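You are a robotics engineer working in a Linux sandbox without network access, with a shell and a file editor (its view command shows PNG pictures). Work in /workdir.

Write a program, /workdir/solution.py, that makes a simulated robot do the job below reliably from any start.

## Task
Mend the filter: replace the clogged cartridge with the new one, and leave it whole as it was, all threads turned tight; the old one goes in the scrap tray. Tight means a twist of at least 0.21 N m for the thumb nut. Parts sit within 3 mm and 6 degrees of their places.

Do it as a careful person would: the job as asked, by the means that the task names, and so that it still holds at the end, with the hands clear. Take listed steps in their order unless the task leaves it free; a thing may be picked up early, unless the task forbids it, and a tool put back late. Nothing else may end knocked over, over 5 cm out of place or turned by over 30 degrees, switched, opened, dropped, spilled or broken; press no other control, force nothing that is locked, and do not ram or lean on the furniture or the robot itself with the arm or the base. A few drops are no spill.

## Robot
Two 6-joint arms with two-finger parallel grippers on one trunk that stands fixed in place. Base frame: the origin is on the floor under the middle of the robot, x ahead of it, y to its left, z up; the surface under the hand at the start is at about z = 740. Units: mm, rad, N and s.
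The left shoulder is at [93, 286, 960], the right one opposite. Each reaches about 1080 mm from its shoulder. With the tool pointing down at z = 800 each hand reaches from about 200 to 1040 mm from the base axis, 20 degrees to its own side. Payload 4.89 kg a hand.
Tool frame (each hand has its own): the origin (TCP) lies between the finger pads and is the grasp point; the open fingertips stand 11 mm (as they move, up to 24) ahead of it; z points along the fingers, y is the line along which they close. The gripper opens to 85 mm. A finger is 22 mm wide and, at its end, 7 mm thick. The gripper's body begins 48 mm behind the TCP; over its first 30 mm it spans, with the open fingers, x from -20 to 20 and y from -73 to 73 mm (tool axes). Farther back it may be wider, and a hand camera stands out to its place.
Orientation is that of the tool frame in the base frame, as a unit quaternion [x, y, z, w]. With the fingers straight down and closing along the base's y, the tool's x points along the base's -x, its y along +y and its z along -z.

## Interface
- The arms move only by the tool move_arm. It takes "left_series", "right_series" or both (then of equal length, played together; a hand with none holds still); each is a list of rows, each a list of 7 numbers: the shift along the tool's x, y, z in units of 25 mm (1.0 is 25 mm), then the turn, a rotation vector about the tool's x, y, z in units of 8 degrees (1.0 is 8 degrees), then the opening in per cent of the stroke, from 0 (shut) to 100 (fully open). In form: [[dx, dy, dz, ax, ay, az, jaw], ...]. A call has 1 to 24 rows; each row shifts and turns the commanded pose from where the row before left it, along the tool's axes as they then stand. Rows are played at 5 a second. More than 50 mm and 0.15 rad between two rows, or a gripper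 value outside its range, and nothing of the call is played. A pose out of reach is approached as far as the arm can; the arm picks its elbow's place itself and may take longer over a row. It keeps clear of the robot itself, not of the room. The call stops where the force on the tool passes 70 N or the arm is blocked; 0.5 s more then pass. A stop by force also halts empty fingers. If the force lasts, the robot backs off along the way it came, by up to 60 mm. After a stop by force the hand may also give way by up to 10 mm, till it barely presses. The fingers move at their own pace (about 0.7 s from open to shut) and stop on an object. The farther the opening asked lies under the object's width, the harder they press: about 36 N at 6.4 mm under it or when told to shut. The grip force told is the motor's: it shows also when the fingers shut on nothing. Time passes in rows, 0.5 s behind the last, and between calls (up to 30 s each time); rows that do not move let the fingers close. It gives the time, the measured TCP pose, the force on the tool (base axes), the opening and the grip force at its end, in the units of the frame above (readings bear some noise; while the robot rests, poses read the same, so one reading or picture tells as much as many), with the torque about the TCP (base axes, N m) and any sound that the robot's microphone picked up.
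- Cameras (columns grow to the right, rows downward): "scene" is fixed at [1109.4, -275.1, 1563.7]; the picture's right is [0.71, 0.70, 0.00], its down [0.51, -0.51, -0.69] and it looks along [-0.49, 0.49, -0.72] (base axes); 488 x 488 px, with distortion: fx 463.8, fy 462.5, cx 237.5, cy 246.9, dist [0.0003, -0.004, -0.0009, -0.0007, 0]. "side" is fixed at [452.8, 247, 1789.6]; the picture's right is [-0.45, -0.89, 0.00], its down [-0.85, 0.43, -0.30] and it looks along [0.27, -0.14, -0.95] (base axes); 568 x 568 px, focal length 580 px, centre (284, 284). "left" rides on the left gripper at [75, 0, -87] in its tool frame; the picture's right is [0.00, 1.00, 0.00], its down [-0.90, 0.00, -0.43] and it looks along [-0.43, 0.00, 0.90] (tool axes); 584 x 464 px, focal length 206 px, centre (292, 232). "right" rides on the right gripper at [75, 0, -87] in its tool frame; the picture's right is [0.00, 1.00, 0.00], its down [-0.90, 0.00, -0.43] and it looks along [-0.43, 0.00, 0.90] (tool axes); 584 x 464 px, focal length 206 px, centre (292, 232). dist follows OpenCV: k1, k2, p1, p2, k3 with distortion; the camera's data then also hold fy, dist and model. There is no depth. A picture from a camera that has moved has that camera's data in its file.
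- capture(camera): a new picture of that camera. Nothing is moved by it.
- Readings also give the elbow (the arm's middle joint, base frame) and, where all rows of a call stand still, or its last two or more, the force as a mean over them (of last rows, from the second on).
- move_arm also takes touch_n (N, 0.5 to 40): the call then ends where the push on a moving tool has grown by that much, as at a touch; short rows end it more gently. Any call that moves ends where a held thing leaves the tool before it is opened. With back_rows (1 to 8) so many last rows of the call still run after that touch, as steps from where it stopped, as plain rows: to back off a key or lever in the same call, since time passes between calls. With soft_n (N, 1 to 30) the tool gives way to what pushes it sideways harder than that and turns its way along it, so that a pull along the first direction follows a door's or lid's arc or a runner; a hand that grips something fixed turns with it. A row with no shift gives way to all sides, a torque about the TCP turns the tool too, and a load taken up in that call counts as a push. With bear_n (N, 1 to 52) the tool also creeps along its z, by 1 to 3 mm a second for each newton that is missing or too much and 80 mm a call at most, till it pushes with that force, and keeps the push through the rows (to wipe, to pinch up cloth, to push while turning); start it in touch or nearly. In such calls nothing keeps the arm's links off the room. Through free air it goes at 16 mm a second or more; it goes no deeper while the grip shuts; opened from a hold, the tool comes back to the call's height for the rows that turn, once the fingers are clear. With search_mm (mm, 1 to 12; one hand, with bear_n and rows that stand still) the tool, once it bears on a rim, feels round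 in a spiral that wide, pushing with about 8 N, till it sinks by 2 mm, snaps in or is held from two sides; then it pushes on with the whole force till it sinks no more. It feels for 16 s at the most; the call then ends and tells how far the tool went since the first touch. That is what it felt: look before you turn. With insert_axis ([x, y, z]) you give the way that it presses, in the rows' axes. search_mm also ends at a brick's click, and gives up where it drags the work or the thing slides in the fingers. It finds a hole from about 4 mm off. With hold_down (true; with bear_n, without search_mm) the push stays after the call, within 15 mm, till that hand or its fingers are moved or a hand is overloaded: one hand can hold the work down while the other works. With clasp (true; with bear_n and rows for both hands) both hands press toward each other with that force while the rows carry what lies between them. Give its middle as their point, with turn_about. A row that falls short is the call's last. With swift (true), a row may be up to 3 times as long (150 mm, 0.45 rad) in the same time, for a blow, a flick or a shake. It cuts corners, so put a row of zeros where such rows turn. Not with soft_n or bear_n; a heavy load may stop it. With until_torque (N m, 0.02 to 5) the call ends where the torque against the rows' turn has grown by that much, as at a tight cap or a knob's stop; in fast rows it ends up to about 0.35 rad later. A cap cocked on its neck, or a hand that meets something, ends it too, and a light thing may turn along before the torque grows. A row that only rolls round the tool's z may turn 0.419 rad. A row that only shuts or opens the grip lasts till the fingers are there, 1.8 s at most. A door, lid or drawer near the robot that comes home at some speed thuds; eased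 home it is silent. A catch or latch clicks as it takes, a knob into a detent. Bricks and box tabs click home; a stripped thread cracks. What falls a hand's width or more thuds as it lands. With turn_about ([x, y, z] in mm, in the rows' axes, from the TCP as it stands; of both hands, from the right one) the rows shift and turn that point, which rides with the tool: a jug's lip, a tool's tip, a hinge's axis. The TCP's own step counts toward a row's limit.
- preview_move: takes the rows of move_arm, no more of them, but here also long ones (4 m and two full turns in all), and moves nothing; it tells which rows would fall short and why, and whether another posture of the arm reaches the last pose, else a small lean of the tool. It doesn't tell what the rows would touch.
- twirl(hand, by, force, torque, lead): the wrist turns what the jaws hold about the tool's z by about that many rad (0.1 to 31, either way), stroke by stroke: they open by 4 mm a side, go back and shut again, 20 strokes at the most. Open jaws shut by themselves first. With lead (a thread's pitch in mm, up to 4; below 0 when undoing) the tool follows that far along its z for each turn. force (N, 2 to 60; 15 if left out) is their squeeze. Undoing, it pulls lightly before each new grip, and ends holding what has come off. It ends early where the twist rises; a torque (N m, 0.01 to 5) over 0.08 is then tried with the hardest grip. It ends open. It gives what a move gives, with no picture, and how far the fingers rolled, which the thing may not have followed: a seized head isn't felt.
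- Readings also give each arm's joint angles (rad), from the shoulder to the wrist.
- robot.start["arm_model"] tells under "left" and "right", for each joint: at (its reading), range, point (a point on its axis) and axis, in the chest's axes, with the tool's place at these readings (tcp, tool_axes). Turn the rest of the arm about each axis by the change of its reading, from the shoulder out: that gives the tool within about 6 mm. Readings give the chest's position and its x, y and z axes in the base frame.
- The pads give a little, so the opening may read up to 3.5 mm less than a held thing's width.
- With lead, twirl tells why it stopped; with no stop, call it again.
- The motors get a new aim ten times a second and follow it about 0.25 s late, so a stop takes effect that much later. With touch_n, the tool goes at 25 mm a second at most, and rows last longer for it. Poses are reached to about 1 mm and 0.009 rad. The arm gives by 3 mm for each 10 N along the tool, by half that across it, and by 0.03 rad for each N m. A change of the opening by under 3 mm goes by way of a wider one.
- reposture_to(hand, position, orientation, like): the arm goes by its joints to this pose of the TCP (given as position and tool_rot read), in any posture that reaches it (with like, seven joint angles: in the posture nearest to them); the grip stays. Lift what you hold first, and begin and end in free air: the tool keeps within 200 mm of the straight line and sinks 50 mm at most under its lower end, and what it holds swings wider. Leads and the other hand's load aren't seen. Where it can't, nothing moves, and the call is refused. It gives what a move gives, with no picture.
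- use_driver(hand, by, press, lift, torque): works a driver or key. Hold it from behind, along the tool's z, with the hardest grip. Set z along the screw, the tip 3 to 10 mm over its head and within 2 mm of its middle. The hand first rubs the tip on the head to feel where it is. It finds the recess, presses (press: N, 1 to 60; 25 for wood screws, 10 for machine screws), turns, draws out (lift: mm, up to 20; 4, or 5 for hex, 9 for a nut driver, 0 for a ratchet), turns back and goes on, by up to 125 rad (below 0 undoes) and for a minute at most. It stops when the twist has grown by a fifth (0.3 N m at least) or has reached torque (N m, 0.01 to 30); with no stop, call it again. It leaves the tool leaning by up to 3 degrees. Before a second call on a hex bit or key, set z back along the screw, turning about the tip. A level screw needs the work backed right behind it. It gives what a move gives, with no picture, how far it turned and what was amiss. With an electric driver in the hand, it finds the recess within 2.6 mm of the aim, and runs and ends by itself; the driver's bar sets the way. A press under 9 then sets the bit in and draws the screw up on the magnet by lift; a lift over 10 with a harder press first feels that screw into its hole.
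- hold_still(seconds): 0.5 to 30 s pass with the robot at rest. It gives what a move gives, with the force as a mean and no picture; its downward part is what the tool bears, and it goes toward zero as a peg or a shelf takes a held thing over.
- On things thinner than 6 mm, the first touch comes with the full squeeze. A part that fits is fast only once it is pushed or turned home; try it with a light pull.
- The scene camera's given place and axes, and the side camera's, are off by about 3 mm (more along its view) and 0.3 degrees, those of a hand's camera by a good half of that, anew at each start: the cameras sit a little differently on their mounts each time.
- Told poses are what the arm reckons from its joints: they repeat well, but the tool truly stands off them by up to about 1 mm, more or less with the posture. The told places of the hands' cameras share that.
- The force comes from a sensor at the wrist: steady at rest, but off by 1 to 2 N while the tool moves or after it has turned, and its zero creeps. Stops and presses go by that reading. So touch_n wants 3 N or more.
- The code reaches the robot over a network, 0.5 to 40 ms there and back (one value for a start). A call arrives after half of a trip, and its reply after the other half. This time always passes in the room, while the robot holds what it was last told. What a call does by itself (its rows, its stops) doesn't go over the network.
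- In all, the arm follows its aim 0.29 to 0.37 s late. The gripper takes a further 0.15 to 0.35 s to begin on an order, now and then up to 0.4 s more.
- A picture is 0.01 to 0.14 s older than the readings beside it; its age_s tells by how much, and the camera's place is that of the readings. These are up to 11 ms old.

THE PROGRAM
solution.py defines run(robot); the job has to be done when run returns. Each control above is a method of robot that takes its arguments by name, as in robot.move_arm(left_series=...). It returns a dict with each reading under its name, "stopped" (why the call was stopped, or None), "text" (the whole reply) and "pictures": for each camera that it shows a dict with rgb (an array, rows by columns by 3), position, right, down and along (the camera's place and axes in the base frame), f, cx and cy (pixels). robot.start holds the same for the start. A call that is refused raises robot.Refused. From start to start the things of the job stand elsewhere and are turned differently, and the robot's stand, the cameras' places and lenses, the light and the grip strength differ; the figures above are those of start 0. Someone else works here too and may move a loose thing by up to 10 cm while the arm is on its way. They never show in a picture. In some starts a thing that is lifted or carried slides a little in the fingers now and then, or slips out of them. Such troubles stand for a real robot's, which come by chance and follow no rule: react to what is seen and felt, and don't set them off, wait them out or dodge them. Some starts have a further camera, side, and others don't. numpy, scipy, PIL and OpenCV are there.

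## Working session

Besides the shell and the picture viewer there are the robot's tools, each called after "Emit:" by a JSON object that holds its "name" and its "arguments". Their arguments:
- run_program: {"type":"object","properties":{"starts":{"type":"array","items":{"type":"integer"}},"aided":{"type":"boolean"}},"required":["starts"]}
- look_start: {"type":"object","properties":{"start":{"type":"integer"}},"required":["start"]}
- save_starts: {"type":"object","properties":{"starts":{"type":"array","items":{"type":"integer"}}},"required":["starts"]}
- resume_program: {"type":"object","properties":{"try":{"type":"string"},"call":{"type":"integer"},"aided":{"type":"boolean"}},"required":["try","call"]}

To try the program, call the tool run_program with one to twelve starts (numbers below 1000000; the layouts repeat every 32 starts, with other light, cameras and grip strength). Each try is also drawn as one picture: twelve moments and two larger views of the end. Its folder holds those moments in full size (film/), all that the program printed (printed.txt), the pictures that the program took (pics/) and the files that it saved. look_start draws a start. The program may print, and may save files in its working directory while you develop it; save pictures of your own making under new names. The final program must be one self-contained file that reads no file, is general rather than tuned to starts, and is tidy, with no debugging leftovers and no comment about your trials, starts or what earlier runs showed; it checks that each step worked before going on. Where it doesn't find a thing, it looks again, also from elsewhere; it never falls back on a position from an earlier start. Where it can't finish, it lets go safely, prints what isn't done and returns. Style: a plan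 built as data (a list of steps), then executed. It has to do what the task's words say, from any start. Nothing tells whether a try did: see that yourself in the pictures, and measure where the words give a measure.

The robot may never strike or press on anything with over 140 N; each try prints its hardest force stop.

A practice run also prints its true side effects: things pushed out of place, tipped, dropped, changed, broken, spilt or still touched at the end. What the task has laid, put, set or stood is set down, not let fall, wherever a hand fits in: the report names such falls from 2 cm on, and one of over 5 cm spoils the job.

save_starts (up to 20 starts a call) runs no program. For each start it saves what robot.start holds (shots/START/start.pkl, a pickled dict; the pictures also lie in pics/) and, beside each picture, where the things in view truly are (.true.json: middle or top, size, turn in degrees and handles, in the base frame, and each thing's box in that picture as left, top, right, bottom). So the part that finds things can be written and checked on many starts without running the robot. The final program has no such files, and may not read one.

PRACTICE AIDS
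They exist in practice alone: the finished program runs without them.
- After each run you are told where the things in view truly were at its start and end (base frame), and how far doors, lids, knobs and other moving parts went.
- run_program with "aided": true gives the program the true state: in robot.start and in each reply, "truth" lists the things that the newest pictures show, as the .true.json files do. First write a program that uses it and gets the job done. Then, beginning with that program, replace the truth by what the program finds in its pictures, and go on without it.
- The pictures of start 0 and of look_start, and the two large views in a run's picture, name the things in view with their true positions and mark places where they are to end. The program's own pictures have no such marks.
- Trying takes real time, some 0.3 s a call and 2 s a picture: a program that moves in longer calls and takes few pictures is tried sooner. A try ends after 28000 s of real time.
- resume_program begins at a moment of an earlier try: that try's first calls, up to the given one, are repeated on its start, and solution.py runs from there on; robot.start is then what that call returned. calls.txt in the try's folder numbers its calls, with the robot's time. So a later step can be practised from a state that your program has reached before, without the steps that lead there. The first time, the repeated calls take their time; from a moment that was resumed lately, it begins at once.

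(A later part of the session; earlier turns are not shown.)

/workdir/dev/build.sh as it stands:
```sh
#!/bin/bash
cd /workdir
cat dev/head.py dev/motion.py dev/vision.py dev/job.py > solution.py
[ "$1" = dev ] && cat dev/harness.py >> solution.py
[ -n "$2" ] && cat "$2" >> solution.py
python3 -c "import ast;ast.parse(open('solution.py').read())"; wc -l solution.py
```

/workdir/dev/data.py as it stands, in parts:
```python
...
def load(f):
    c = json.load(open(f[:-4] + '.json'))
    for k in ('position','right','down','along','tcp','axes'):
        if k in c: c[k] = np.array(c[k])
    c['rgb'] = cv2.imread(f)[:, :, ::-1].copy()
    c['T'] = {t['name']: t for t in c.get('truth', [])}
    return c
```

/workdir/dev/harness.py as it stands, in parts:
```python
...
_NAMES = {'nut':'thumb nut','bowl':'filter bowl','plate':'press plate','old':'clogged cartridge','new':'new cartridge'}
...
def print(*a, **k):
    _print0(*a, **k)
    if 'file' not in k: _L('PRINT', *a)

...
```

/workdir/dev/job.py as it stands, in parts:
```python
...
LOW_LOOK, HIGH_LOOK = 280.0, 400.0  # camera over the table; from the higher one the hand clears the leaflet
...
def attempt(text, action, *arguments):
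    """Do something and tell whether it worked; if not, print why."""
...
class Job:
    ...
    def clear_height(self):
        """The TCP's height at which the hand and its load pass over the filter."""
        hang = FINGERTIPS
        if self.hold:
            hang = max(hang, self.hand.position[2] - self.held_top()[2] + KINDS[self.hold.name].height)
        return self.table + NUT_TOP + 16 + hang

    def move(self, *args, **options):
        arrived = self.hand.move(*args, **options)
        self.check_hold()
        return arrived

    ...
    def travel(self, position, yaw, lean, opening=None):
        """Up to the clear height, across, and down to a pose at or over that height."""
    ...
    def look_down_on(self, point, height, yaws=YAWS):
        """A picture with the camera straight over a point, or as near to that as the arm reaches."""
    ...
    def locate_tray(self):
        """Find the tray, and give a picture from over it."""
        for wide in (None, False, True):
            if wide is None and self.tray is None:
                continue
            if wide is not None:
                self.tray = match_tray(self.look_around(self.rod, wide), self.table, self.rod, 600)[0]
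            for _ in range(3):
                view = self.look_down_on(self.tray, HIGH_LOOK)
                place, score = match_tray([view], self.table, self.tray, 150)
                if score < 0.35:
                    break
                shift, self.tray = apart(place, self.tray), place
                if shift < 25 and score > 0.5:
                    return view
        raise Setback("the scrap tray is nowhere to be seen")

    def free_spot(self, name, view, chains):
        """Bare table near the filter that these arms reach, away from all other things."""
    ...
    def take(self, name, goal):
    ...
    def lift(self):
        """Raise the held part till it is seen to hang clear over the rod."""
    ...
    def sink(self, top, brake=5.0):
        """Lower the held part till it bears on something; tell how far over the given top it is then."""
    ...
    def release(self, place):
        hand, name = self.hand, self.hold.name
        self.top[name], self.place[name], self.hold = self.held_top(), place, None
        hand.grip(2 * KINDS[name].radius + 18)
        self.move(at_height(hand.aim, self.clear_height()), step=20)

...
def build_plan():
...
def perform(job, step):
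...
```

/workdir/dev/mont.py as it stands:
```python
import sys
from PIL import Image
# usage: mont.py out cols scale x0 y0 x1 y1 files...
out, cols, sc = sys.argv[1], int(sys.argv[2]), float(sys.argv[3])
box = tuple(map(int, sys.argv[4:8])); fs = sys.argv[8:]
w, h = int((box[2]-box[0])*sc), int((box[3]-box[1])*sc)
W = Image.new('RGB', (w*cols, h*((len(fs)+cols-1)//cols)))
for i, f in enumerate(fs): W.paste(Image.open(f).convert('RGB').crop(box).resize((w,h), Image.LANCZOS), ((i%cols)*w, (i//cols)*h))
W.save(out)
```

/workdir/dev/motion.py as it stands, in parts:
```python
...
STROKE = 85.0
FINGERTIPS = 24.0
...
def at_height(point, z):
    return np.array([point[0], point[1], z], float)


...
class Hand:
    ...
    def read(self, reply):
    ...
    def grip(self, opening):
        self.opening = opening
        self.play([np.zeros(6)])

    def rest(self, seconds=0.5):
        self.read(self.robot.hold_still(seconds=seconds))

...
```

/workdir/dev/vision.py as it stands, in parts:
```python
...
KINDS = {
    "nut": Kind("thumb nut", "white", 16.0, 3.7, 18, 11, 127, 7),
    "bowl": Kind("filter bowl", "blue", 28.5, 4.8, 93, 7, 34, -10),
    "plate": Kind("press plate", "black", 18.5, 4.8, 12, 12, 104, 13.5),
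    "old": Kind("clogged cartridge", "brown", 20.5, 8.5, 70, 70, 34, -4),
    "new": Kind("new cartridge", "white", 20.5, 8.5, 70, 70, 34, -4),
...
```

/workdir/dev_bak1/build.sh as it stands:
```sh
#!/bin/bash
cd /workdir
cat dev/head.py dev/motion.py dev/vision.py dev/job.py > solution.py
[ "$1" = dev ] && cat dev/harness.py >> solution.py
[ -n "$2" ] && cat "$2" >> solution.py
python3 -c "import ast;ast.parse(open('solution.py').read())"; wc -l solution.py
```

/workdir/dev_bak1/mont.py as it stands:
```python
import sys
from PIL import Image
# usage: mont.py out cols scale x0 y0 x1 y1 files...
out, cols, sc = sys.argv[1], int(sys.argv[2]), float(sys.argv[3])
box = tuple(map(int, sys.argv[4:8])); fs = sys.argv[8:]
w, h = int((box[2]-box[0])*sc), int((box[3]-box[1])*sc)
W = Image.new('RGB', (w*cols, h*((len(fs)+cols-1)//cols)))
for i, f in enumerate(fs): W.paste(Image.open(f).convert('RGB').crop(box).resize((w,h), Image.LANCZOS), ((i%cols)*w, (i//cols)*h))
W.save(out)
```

```bash
cd /workdir; echo S35; sed -n '/shift bowl rod/,/shift nut rod/p' runs/015_start35/log.txt | grep -v "spot \|choose" | cut -c1-150 | head -40; echo S42; sed -n '/shift bowl table/,/shift plate table/p' runs/015_start42/log.txt | cut -c1-150 | head -14; echo S6; sed -n '/release tray/,/shift old tray/p' runs/015_start6/log.txt | cut -c1-150
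```

```text
S35
[ 586.5] shift bowl rod  -> None
[ 589.5]  look v059 l [594.7 399.1 933.7] [0. 0.] 
[ 598.7]  look v060 l [520.1 399.5 796.3] [0. 0.] 
[ 605.6]  look v061 l [519.8 398.8 765. ] [0. 0.] nut w32.8 slide 1.0 err [ 1.  -0.2 -1.1] tilt 1
[ 610.9]  look v062 l [519.8 398.8 926.6] [0. 0.] nut w32.8 slide -5.0 err [ 0.  -0.2  0.5] tilt 0
[ 615.3]  look v063 l [759.8 249.6 924.7] [0. 0.] nut w32.8 slide -5.2 err [ 0.  -0.4  0.8] tilt 0
[ 615.3] PRINT put the thumb nut on the filter: the thumb nut has slid too far in the fingers
[ 616.4] look v064 l [759.8 249.6 924.7] [0. 0.] nut w32.8 slide -5.5 err [ 0.  -0.4  1.1] tilt 0
[ 619.3] look v065 l [690.2 399.4 925.2] [0. 0.] nut w32.8 slide -5.5 err [ 0.4 -0.6  0.6] tilt 0
[ 628.8]  look v066 l [690.5 400.5 763.7] [0. 0.] nut w32.8 slide -5.2 err [ 0.7 -0.5  0.8] tilt 0
[ 628.8] sink [690.1 399.9 757.9]  -> 3.947943239119809
[ 631.0]  look v067 l [690.5 400.5 763.7] [0. 0.] nut w32.8 slide -5.0 err [ 0.7 -0.5  0.6] tilt 0
[ 631.0] sink [690.1 399.9 757.9]  -> 3.6983352854839495
[ 633.4]  look v068 l [690.5 400.6 763.6] [0. 0.] nut w32.8 slide -5.0 err [ 0.7 -0.4  0.5] tilt 0
[ 633.4] sink [690.1 399.9 757.9]  -> 3.5982768471531017
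[ 633.4] PRINT set down what is held: the thumb nut didn't come to stand on the table
[ 638.6] look v069 l [690.  401.  924.9] [0. 0.] nut w32.8 slide -5.5 err [0.2 0.  1.3] tilt 0
[ 640.8] look v070 l [689.4 400.2 924.6] [0. 0.] nut w32.8 slide -6.2 err [0.6 0.2 1.7] tilt 0
[ 650.1]  look v071 l [689.3 399.3 763.5] [-0. -0.] nut w32.8 slide -5.5 err [0.5 0.3 0.9] tilt 0
[ 650.1] sink [690.1 399.9 757.9]  -> 3.998276847153079
[ 652.5]  look v072 l [689.2 399.3 763.5] [-0. -0.] nut w32.8 slide -5.8 err [0.4 0.3 1.1] tilt 0
[ 652.5] sink [690.1 399.9 757.9]  -> 4.248276847153079
[ 654.8]  look v073 l [689.2 399.3 763.5] [-0. -0.] nut w32.8 slide -5.8 err [0.4 0.3 1.1] tilt 0
[ 654.8] sink [690.1 399.9 757.9]  -> 4.248276847153079
[ 654.8] PRINT set down what is held: the thumb nut didn't come to stand on the table
[ 659.8] release lost  -> None
[ 662.9]  look v074 l [764.4 399.7 932.4] [0. 0.] 
[ 672.0]  look v075 l [689.  398.5 796.1] [0. 0.] 
[ 678.5]  look v076 l [688.6 398.9 764.9] [0. 0.] nut w32.8 slide -0.8 err [-0.2 -0.1  0.6] tilt 1
[ 683.7]  look v077 l [688.6 399.2 926.7] [0. 0.] nut w32.8 slide 0.2 err [-0.2  0.2 -0.5] tilt 1
[ 686.6]  look v078 l [760.  250.5 927. ] [0. 0.] nut w32.8 slide 0.0 err [-0.8  0.5  0. ] tilt 1
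[ 691.3]   look v079 l [760.1 250.2 905.7] [0. 0.] nut w32.8 slide 0.2 err [-0.7  0.2 -0.5] tilt 1
[ 691.3]  sink [760.1 249.9 891.9]  -> 6.550000000000068
[ 697.1]   stopped: stopped in row 2 (left hand): it sank and bears again, or is held from two sides; the commanded pose is now the measured one [759.
[ 697.1]  PRINT search
[ 697.1]  search  -> [759.4 250.2 899.4]
[ 700.4]   look v080 l [759.4 250.2 899.4] [-0.  0.] nut w32.8 slide 0.5 err [-0.4  0.2 -0.1] tilt 0
[ 700.4]  sink [760.1 249.9 891.9]  -> 0.0013068904377178114
[ 700.4] shift nut rod  -> None
S42
[ 343.4] shift bowl table  -> None
[ 343.4]  choose_grip plate [809.5 150.4 855.5] table  -> [0. 0.]
[ 353.7]  look v020 l [809.4 149.8 869.2] [0. 0.] plate w36.8 slide 0.5 err [-0.5 -0.1 -1. ] tilt 0
[ 356.8]  look v021 l [809.1 149.5 925.6] [0. 0.] plate w36.8 slide -1.8 err [-0.8 -0.5  0.6] tilt 0
[ 356.8]  free_spot plate  -> [679.5 410.4]
[ 361.2]  look v022 l [680.2 410.9 925.1] [0. 0.] plate w36.4 slide -6.0 err [-0.7 -0.1 -0.6] tilt 0
[ 370.6]   look v023 l [681.  411.2 762.8] [0. 0.] plate w36.4 slide -6.8 err [-0.9  0.2  0.8] tilt 0
[ 370.6]  sink [679.5 410.4 751.5]  -> 4.347803668846268
[ 372.9]   look v024 l [681.  411.2 762.8] [0. 0.] plate w36.4 slide -6.8 err [-0.9  0.2  0.8] tilt 0
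[ 372.9]  sink [679.5 410.4 751.5]  -> 4.347803668846268
[ 375.2]   look v025 l [681.  411.2 762.8] [0. 0.] plate w36.4 slide -6.8 err [-0.9  0.2  0.8] tilt 0
[ 375.2]  sink [679.5 410.4 751.5]  -> 4.347803668846268
[ 375.2] PRINT put the press plate aside: the press plate didn't come to stand on the table
[ 380.5] look v026 l [681.6 411.8 924. ] [0. 0.] plate w36.4 slide -6.8 err [-0.3 -0.2  0. ] tilt 0
S6
[ 409.6]  release tray  -> None
[ 412.7]   look v029 l [ 797.2   22.8 1052.1] [45.  0.] 
[ 414.8]   look v030 l [ 797.4   22.9 1053.3] [45.  0.] 
[ 416.9]   look v031 l [ 797.2   21.4 1053. ] [45.  0.] 
[ 420.7]   look v032 l [ 791.4  389.8 1053.4] [0. 0.] 
[ 423.5]   look v033 l [ 874.4  215.5 1052.6] [0. 0.] 
[ 426.4]   look v034 l [ 789.2    9.9 1053.6] [0. 0.] 
[ 429.9]   look v035 l [ 796.1   22.1 1053. ] [45.  0.] 
[ 432.0]   look v036 l [ 796.9   22.9 1052.9] [45.  0.] 
[ 434.0]   look v037 l [ 797.1   21.9 1053.1] [45.  0.] 
[ 438.4]   look v038 l [ 736.7  499.9 1052.8] [-0.  0.] 
[ 441.8]   look v039 l [ 872.9  222.4 1052.3] [0. 0.] 
[ 445.4]   look v040 l [ 734.2  -99.5 1053.3] [0. 0.] 
[ 449.0]   look v041 l [ 585.8  200.6 1053.4] [0. 0.] 
[ 452.9]   look v042 l [ 805.8    8.8 1052.9] [30.  0.] 
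[ 455.4]   look v043 l [ 797.3   20.8 1053.1] [45.  0.] 
[ 457.4]   look v044 l [ 796.9   21.5 1053.3] [45.  0.] 
[ 457.4] PRINT put the clogged cartridge in the scrap tray: the scrap tray is nowhere to be seen
[ 458.4] shift old tray  -> None
```

```bash
cd /workdir; python3 dev/mont.py /tmp/m.png 3 1 0 0 584 464 runs/015_start42/v078.png runs/015_start42/v080.png runs/015_start42/v081.png runs/015_start6/v029.png runs/015_start44/v029.png runs/015_start42/v084.png; python3 -c "
import json
for t in json.load(open('runs/015_start42/v080.json'))['truth']: print(t)"
```

```text
{'name': 'new cartridge', 'centre': [810.0, 150.0, 809.0], 'size': [41.0, 41.0, 70.0], 'yaw': 23.0, 'tilt': 0, 'foot_top_z': [774.0, 844.0]}
{'name': 'press plate', 'centre': [810.0, 150.0, 850.0], 'size': [37.0, 37.0, 12.0], 'yaw': -90.0, 'tilt': 0, 'foot_top_z': [844.0, 856.0]}
{'name': 'filter bowl', 'centre': [750.0, 352.0, 769.0], 'size': [57.0, 57.0, 93.0], 'yaw': 180.0, 'tilt': 90, 'foot_top_z': [740.0, 798.0]}
{'name': 'thumb nut', 'centre': [630.0, 300.0, 749.0], 'size': [33.0, 33.0, 18.0], 'yaw': -90.0, 'tilt': 0, 'foot_top_z': [740.0, 758.0]}
{'name': 'clogged cartridge', 'centre': [648.0, 22.0, 779.0], 'size': [41.0, 41.0, 70.0], 'yaw': -90.0, 'tilt': 0, 'foot_top_z': [744.0, 814.0]}
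{'name': 'scrap', 'top': [648.0, 22.0, 744.0], 'size': [124.0, 104.0], 'yaw': -134.0}
{'name': 'leaflet', 'centre': [1080.0, 185.0, 873.0], 'size': [420.0, 193.0, 265.0], 'yaw': -81.0, 'tilt': 0, 'foot_top_z': [740.0, 1005.0]}
```

View /tmp/m.png

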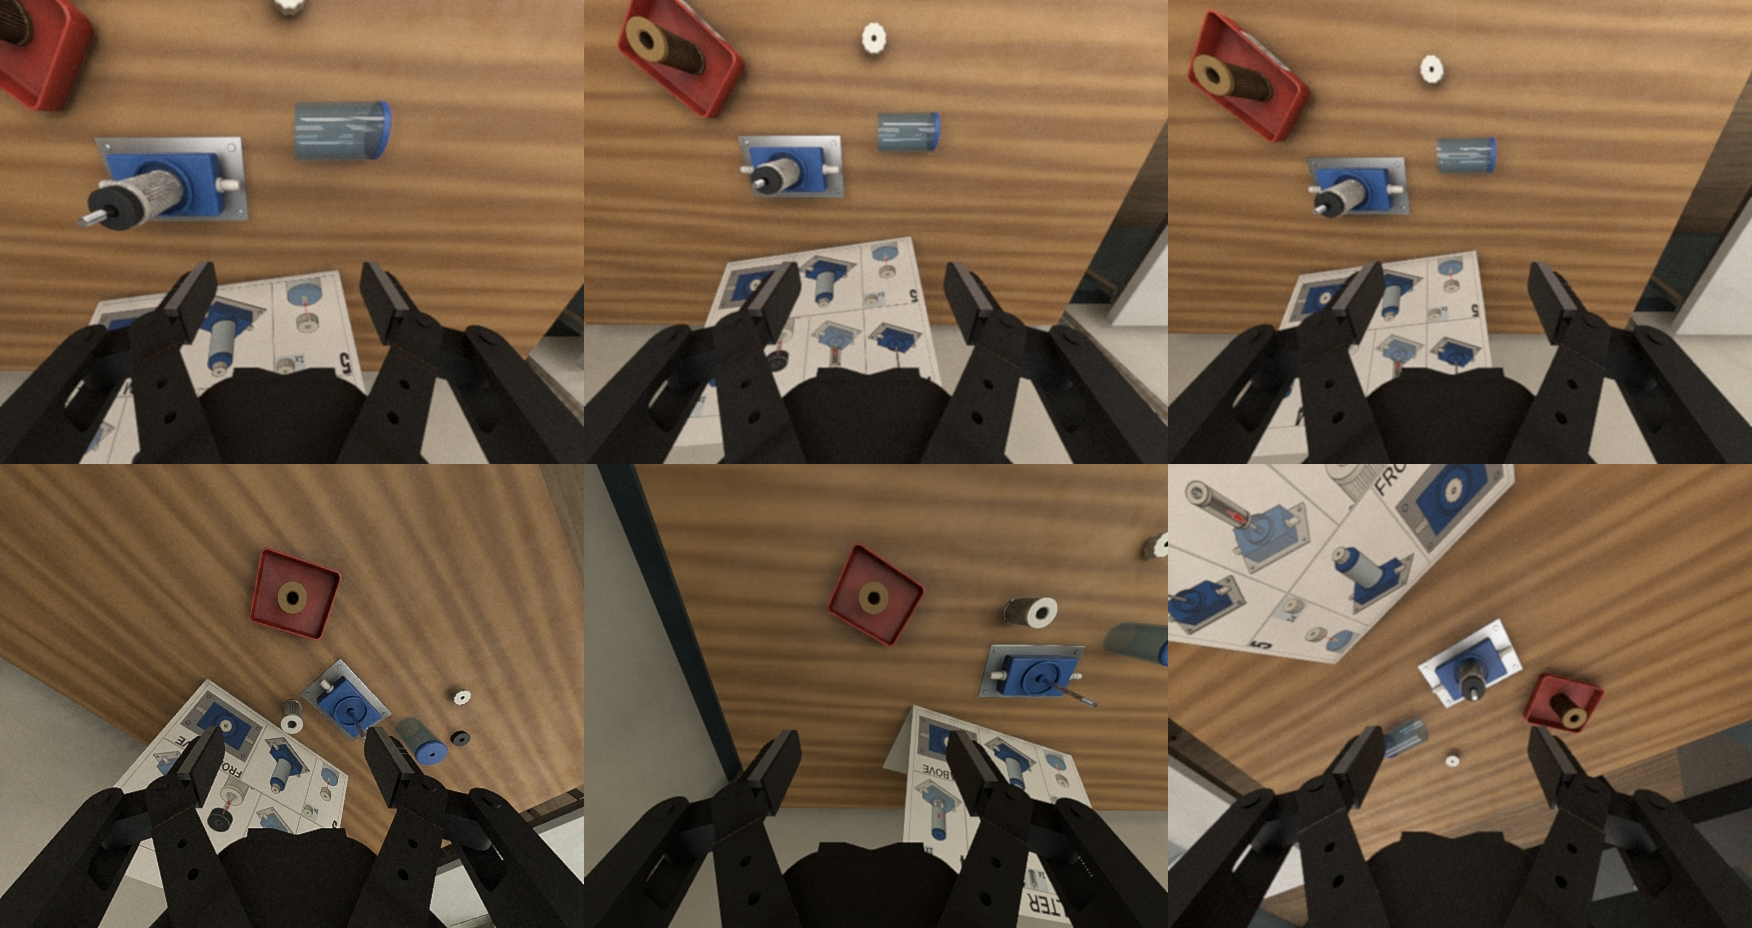

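```bash
cd /workdir
python3 - <<'EOF'
j=open('/workdir/dev/job.py').read()
a='''        for _ in range(3):
            if abs(self.sink(top)) < 3.2:
                return self.release(place)
'''
b='''        for _ in range(3):
            over = self.sink(top)
            fingers_first = max(0.0, top[2] + over - KINDS[self.hold.name].height - self.hand.position[2] + FINGERTIPS)
            if -3.2 < over < 3.2 + fingers_first:
                return self.release(place)
'''
assert a in j
open('/workdir/dev/job.py','w').write(j.replace(a,b))
EOF
cat > dev/drops.py <<'EOF'

def run(robot):
    rng = np.random.default_rng(int(robot.start['pictures']['left']['rgb'].sum()) % 100000)
    job = Job(robot); plan = build_plan()
    for step in plan[:6]: perform(job, step)
    hand = job.hand
    for name in ('old', 'new', 'bowl', 'plate', 'nut'):
        try:
            job.take(name, 'table'); view = job.lift()
            keep = job.top.pop(name, None)
            place = job.free_spot(name, view, [hand.chain])
            if place is None: place = np.array([520., 330.])
            yaw, lean = rng.uniform(-1.5, 1.5), (rng.uniform(0.6, 0.9) if rng.random() < 0.75 else 0.0)
            if name in ('plate', 'nut'): lean *= 0.3
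            job.travel(at_height(place, job.clear_height()), yaw, lean)
            job.move(at_height(place, job.table + KINDS[name].height + rng.uniform(40, 100)), touch=8)
            job.hold = None; hand.grip(STROKE); hand.rest(2); hand.move(at_height(hand.aim, job.clear_height() + 40))
            job.look_down_on(place, HIGH_LOOK)
            t = _S['truth'][_NAMES[name]]; c = t['c']
            job.look_down_on(c[:2] + rng.uniform(-4, 4, 2), HIGH_LOOK); job.look_down_on(c[:2] + rng.uniform(-4, 4, 2), LOW_LOOK)
            t = _S['truth'][_NAMES[name]]
            job.top[name], job.place[name] = t['c'] + [0, 0, 35], 'table'
            print(name, f"v{_S['n']:03d}", 'lean', round(math.degrees(lean)), 'off', (t['c'][:2] - place).round(), 'z', t['c'][2], 'tilt', t['tilt'], end=' | ')
        except Setback as e:
            print(name, e); attempt('free', job.free_hand)
EOF
dev/build.sh dev dev/drops.py
```

```text
1194 solution.py
```

Emit:
{"name": "run_program", "arguments": {"starts": [64,66,69,70,72,75,78,81], "aided": true}}

```text
start 64: the program ran to its end; ended at 579 s after 257 calls; force stops 0; side effects: none; picture: runs/016_start64/film.png
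truly, at the start (base frame, mm): new cartridge middle [730.0, 32.0, 775.0], turned 153.0 degrees; filter bowl middle [810.0, 200.0, 820.0], turned -90.0 degrees; thumb nut middle [810.0, 200.0, 876.0], turned -90.0 degrees; clogged cartridge middle [810.0, 200.0, 809.0], turned -90.0 degrees; scrap top [621.0, 23.0, 744.0], turned -89.0 degrees; scrap tray middle [621.0, 23.0, 755.0], turned -89.0 degrees
truly, at the end (base frame, mm): new cartridge middle [570.0, 190.0, 775.0], turned -150.0 degrees; press plate middle [771.0, 337.0, 746.0], turned -168.0 degrees; filter bowl middle [710.0, 440.0, 787.0], turned -39.0 degrees; thumb nut middle [679.0, 393.0, 749.0], turned -116.0 degrees; clogged cartridge middle [664.0, 257.0, 761.0], turned -133.0 degrees; scrap top [621.0, 23.0, 744.0], turned -89.0 degrees; leaflet middle [1056.0, 250.0, 873.0], turned -86.0 degrees; scrap tray middle [621.0, 23.0, 755.0], turned -89.0 degrees
old v028 lean 51 off [-6.  7.] z 761.0 tilt 90 | new v035 lean 0 off [ 0. -0.] z 775.0 tilt 0 | bowl v042 lean 0 off [ 0. -0.] z 787.0 tilt 0 | plate v049 lean 13 off [ 1. -3.] z 746.0 tilt 0 | nut v056 lean 12 off [69. 33.] z 749.0 tilt 180 |

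start 66: the program ran to its end; ended at 557 s after 231 calls; force stops 0; side effects: none; picture: runs/016_start66/film.png
truly, at the start (base frame, mm): new cartridge middle [833.0, 41.0, 775.0], turned -167.0 degrees; press plate middle [810.0, 250.0, 850.0], turned -90.0 degrees; filter bowl middle [810.0, 250.0, 820.0], turned -90.0 degrees; thumb nut middle [810.0, 250.0, 876.0], turned -90.0 degrees; clogged cartridge middle [810.0, 250.0, 809.0], turned -90.0 degrees; scrap top [705.0, 89.0, 744.0], turned 170.0 degrees; scrap tray middle [705.0, 89.0, 755.0], turned 170.0 degrees
truly, at the end (base frame, mm): new cartridge middle [830.0, 0.0, 775.0], turned 157.0 degrees; press plate middle [802.0, 496.0, 746.0], turned -61.0 degrees; filter bowl middle [685.0, 402.0, 787.0], turned -90.0 degrees; thumb nut middle [668.0, 256.0, 749.0], turned 168.0 degrees; clogged cartridge middle [650.0, 493.0, 761.0], turned -176.0 degrees; scrap top [705.0, 89.0, 744.0], turned 170.0 degrees; scrap tray middle [705.0, 89.0, 755.0], turned 170.0 degrees; leaflet middle [1014.0, 133.0, 873.0], turned -88.0 degrees
old v028 lean 49 off [ 0. 13.] z 761.0 tilt 90 | new v035 lean 0 off [0. 0.] z 775.0 tilt 0 | bowl the filter bowl isn't where it was
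plate v044 lean 0 off [ 2. -4.] z 746.0 tilt 0 | nut v051 lean 14 off [ 38. -44.] z 749.0 tilt 180 |

start 69: the program ran to its end; ended at 599 s after 258 calls; force stops 0; side effects: none; picture: runs/016_start69/film.png
truly, at the start (base frame, mm): new cartridge middle [768.0, 277.0, 775.0], turned 3.0 degrees; filter bowl middle [860.0, 200.0, 820.0], turned -90.0 degrees; thumb nut middle [860.0, 200.0, 876.0], turned -90.0 degrees; clogged cartridge middle [860.0, 200.0, 809.0], turned -90.0 degrees; scrap top [797.0, -69.0, 744.0], turned -99.0 degrees
truly, at the end (base frame, mm): new cartridge middle [709.0, 242.0, 761.0], turned -58.0 degrees; press plate middle [755.0, 346.0, 746.0], turned -98.0 degrees; filter bowl middle [768.0, 502.0, 769.0], turned -15.0 degrees; thumb nut middle [640.0, 279.0, 749.0], turned 115.0 degrees; clogged cartridge middle [699.0, 413.0, 775.0], turned -166.0 degrees; scrap top [797.0, -69.0, 744.0], turned -99.0 degrees; leaflet middle [1052.0, 102.0, 873.0], turned -89.0 degrees; scrap tray middle [797.0, -69.0, 755.0], turned -99.0 degrees
old v028 lean 37 off [  9. -37.] z 775.0 tilt 0 | new v035 lean 51 off [-11.  -8.] z 761.0 tilt 90 | bowl v042 lean 40 off [-2. -8.] z 769.0 tilt 90 | plate v049 lean 13 off [-35.   6.] z 746.0 tilt 180 | nut v056 lean 0 off [ 20. -41.] z 749.0 tilt 180 |

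start 70: the program ran to its end; ended at 554 s after 241 calls; force stops 0; side effects: none; picture: runs/016_start70/film.png
truly, at the start (base frame, mm): new cartridge middle [901.0, 121.0, 775.0], turned 173.0 degrees; press plate middle [810.0, 200.0, 850.0], turned -90.0 degrees; filter bowl middle [810.0, 200.0, 820.0], turned -90.0 degrees; thumb nut middle [810.0, 200.0, 876.0], turned -90.0 degrees; clogged cartridge middle [810.0, 200.0, 809.0], turned -90.0 degrees; scrap top [743.0, -30.0, 744.0], turned -61.0 degrees; scrap tray middle [743.0, -30.0, 755.0], turned -61.0 degrees
truly, at the end (base frame, mm): new cartridge middle [553.0, 318.0, 775.0], turned 160.0 degrees; press plate middle [637.0, 412.0, 746.0], turned -92.0 degrees; filter bowl middle [599.0, 167.0, 786.0], turned -47.0 degrees; thumb nut middle [735.0, 289.0, 749.0], turned -89.0 degrees; clogged cartridge middle [853.0, 411.0, 775.0], turned -141.0 degrees; scrap top [743.0, -30.0, 744.0], turned -61.0 degrees; leaflet middle [1053.0, 165.0, 873.0], turned -86.0 degrees; scrap tray middle [743.0, -30.0, 755.0], turned -61.0 degrees
old v028 lean 39 off [ 24. -29.] z 775.0 tilt 0 | new v035 lean 47 off [ 33. -12.] z 775.0 tilt 0 | bowl v042 lean 51 off [-70. -73.] z 786.0 tilt 180 | plate the press plate isn't where it was
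nut v051 lean 13 off [ 36. -11.] z 749.0 tilt 0 |

start 72: the program ran to its end; ended at 533 s after 218 calls; force stops 0; side effects: none; picture: runs/016_start72/film.png
truly, at the start (base frame, mm): new cartridge middle [654.0, 31.0, 775.0], turned 69.0 degrees; filter bowl middle [760.0, 150.0, 820.0], turned -90.0 degrees; thumb nut middle [760.0, 150.0, 876.0], turned -90.0 degrees; clogged cartridge middle [760.0, 150.0, 809.0], turned -90.0 degrees; scrap top [729.0, -169.0, 744.0], turned -57.0 degrees; scrap tray middle [729.0, -169.0, 755.0], turned -57.0 degrees
truly, at the end (base frame, mm): new cartridge middle [615.0, 192.0, 761.0], turned 79.0 degrees; press plate middle [639.0, 395.0, 746.0], turned -36.0 degrees; filter bowl middle [755.0, 294.0, 787.0], turned -90.0 degrees; thumb nut middle [655.0, 221.0, 749.0], turned -133.0 degrees; clogged cartridge middle [817.0, 378.0, 775.0], turned -108.0 degrees; scrap top [729.0, -169.0, 744.0], turned -57.0 degrees; leaflet middle [1014.0, 153.0, 873.0], turned -82.0 degrees; scrap tray middle [729.0, -169.0, 755.0], turned -57.0 degrees
old v028 lean 40 off [ 38. -12.] z 775.0 tilt 0 | new the new cartridge slipped out of the fingers
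bowl the filter bowl isn't where it was
plate v041 lean 11 off [-0. -5.] z 746.0 tilt 0 | nut v048 lean 11 off [ 46. -39.] z 749.0 tilt 180 |

start 75: the program ran to its end; ended at 608 s after 258 calls; force stops 0; side effects: none; picture: runs/016_start75/film.png
truly, at the start (base frame, mm): new cartridge middle [883.0, 37.0, 775.0], turned -70.0 degrees; press plate middle [760.0, 150.0, 850.0], turned -90.0 degrees; filter bowl middle [760.0, 150.0, 820.0], turned -90.0 degrees; thumb nut middle [760.0, 150.0, 876.0], turned -90.0 degrees; clogged cartridge middle [760.0, 150.0, 809.0], turned -90.0 degrees; scrap top [606.0, -7.0, 744.0], turned -87.0 degrees; scrap tray middle [606.0, -7.0, 755.0], turned -87.0 degrees
truly, at the end (base frame, mm): new cartridge middle [791.0, 19.0, 775.0], turned -17.0 degrees; press plate middle [641.0, 392.0, 746.0], turned -170.0 degrees; filter bowl middle [622.0, 191.0, 768.0], turned -8.0 degrees; thumb nut middle [582.0, 190.0, 757.0], turned -91.0 degrees; clogged cartridge middle [819.0, 387.0, 775.0], turned -91.0 degrees; scrap top [606.0, -7.0, 744.0], turned -87.0 degrees; scrap tray middle [606.0, -7.0, 755.0], turned -87.0 degrees; leaflet middle [1059.0, 209.0, 873.0], turned -88.0 degrees
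old v028 lean 40 off [39. -4.] z 775.0 tilt 0 | new v035 lean 40 off [21. 18.] z 775.0 tilt 0 | bowl v042 lean 41 off [1. 0.] z 769.0 tilt 90 | plate v049 lean 15 off [ 1. -9.] z 746.0 tilt 0 | nut v056 lean 0 off [  12. -111.] z 757.0 tilt 90 |

start 78: the program ran to its end; ended at 587 s after 259 calls; force stops 0; side effects: none; picture: runs/016_start78/film.png
truly, at the start (base frame, mm): new cartridge middle [905.0, 50.0, 775.0], turned 11.0 degrees; press plate middle [810.0, 100.0, 850.0], turned -90.0 degrees; filter bowl middle [810.0, 100.0, 820.0], turned -90.0 degrees; thumb nut middle [810.0, 100.0, 876.0], turned -90.0 degrees; clogged cartridge middle [810.0, 100.0, 809.0], turned -90.0 degrees; scrap top [646.0, 34.0, 744.0], turned 15.0 degrees
truly, at the end (base frame, mm): new cartridge middle [809.0, -64.0, 775.0], turned -29.0 degrees; press plate middle [705.0, 343.0, 746.0], turned -62.0 degrees; filter bowl middle [676.0, 495.0, 786.0], turned -116.0 degrees; thumb nut middle [685.0, 259.0, 749.0], turned 100.0 degrees; clogged cartridge middle [860.0, 379.0, 775.0], turned -45.0 degrees; scrap top [646.0, 34.0, 744.0], turned 15.0 degrees; scrap tray middle [646.0, 34.0, 755.0], turned 15.0 degrees; leaflet middle [1090.0, 91.0, 873.0], turned -91.0 degrees
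old v028 lean 39 off [30. 29.] z 775.0 tilt 0 | new v035 lean 36 off [ 19. -14.] z 775.0 tilt 0 | bowl v042 lean 36 off [-84.  45.] z 786.0 tilt 180 | plate v049 lean 12 off [5. 3.] z 746.0 tilt 0 | nut v056 lean 12 off [25. 49.] z 749.0 tilt 180 |

start 81: the program ran to its end; ended at 610 s after 260 calls; force stops 0; side effects: none; picture: runs/016_start81/film.png
truly, at the start (base frame, mm): new cartridge middle [857.0, 94.0, 775.0], turned 152.0 degrees; filter bowl middle [760.0, 200.0, 820.0], turned -90.0 degrees; thumb nut middle [760.0, 200.0, 876.0], turned -90.0 degrees; clogged cartridge middle [760.0, 200.0, 809.0], turned -90.0 degrees; scrap top [617.0, 60.0, 744.0], turned 65.0 degrees; scrap tray middle [617.0, 60.0, 755.0], turned 65.0 degrees
truly, at the end (base frame, mm): new cartridge middle [770.0, 51.0, 775.0], turned 106.0 degrees; press plate middle [646.0, 448.0, 746.0], turned -118.0 degrees; filter bowl middle [613.0, 228.0, 769.0], turned -43.0 degrees; thumb nut middle [594.0, 361.0, 749.0], turned -102.0 degrees; clogged cartridge middle [777.0, 432.0, 775.0], turned -140.0 degrees; scrap top [617.0, 60.0, 744.0], turned 65.0 degrees; scrap tray middle [617.0, 60.0, 755.0], turned 65.0 degrees; leaflet middle [1046.0, 258.0, 873.0], turned -94.0 degrees
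old v028 lean 0 off [-4. -9.] z 775.0 tilt 0 | new v035 lean 0 off [-1. -0.] z 775.0 tilt 0 | bowl v042 lean 48 off [ -8. -13.] z 769.0 tilt 90 | plate v049 lean 13 off [ 5. -3.] z 746.0 tilt 0 | nut v056 lean 0 off [ 3. 20.] z 749.0 tilt 0 |
```

```bash
cd /workdir; python3 dev/mont.py /tmp/m.png 5 1.3 172 30 412 240 runs/016_start64/v028.png runs/016_start66/v028.png runs/016_start69/v028.png runs/016_start70/v028.png runs/016_start81/v028.png runs/016_start69/v035.png runs/016_start69/v042.png runs/016_start75/v042.png runs/016_start81/v042.png runs/016_start70/v042.png runs/016_start78/v042.png runs/016_start64/v056.png runs/016_start78/v056.png runs/016_start75/v056.png runs/016_start69/v049.png; grep -n -B6 -A3 "slipped" runs/016_start72/log.txt | cut -c1-160
```

```text
56-[ 402.5] choose_grip new [652.9  30.8 808.8] table  -> [0. 0.]
57-[ 409.3] look v030 l [653.4  30.5 847.6] [0. 0.] 
58-[ 414.8] look v031 l [653.2  30.5 805. ] [0. 0.] new w41.1 slide -0.8 err [-0.8  0.5 -0.5] tilt 0
59-[ 419.9] look v032 l [653.   30.6 966.7] [0. 0.] new w41.1 slide 0.2 err [-1.   0.6 -1.8] tilt 0
60-[ 419.9] free_spot new  -> [619.  190.3]
61-[ 426.9] stopped: stopped in row 3 (left hand): the held thing left the tool; the commanded pose is now the measured one [618.6 190.5 884.4]
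62:[ 426.9] PRINT new the new cartridge slipped out of the fingers
63-[ 431.0] look v033 l [774.3 299.8 932.1] [0. 0.] 
64-[ 431.0] spot bowl [699.4 300.3 832.3]  -> [698.8 300.4 831.8] err [-1.2  0.4 -1.7] tilt 0
65-[ 431.0] spot plate [628.4 410.7 751.6]  -> [627.9 411.  750.8] err [-2.1  0.  -1.2] tilt 0
```

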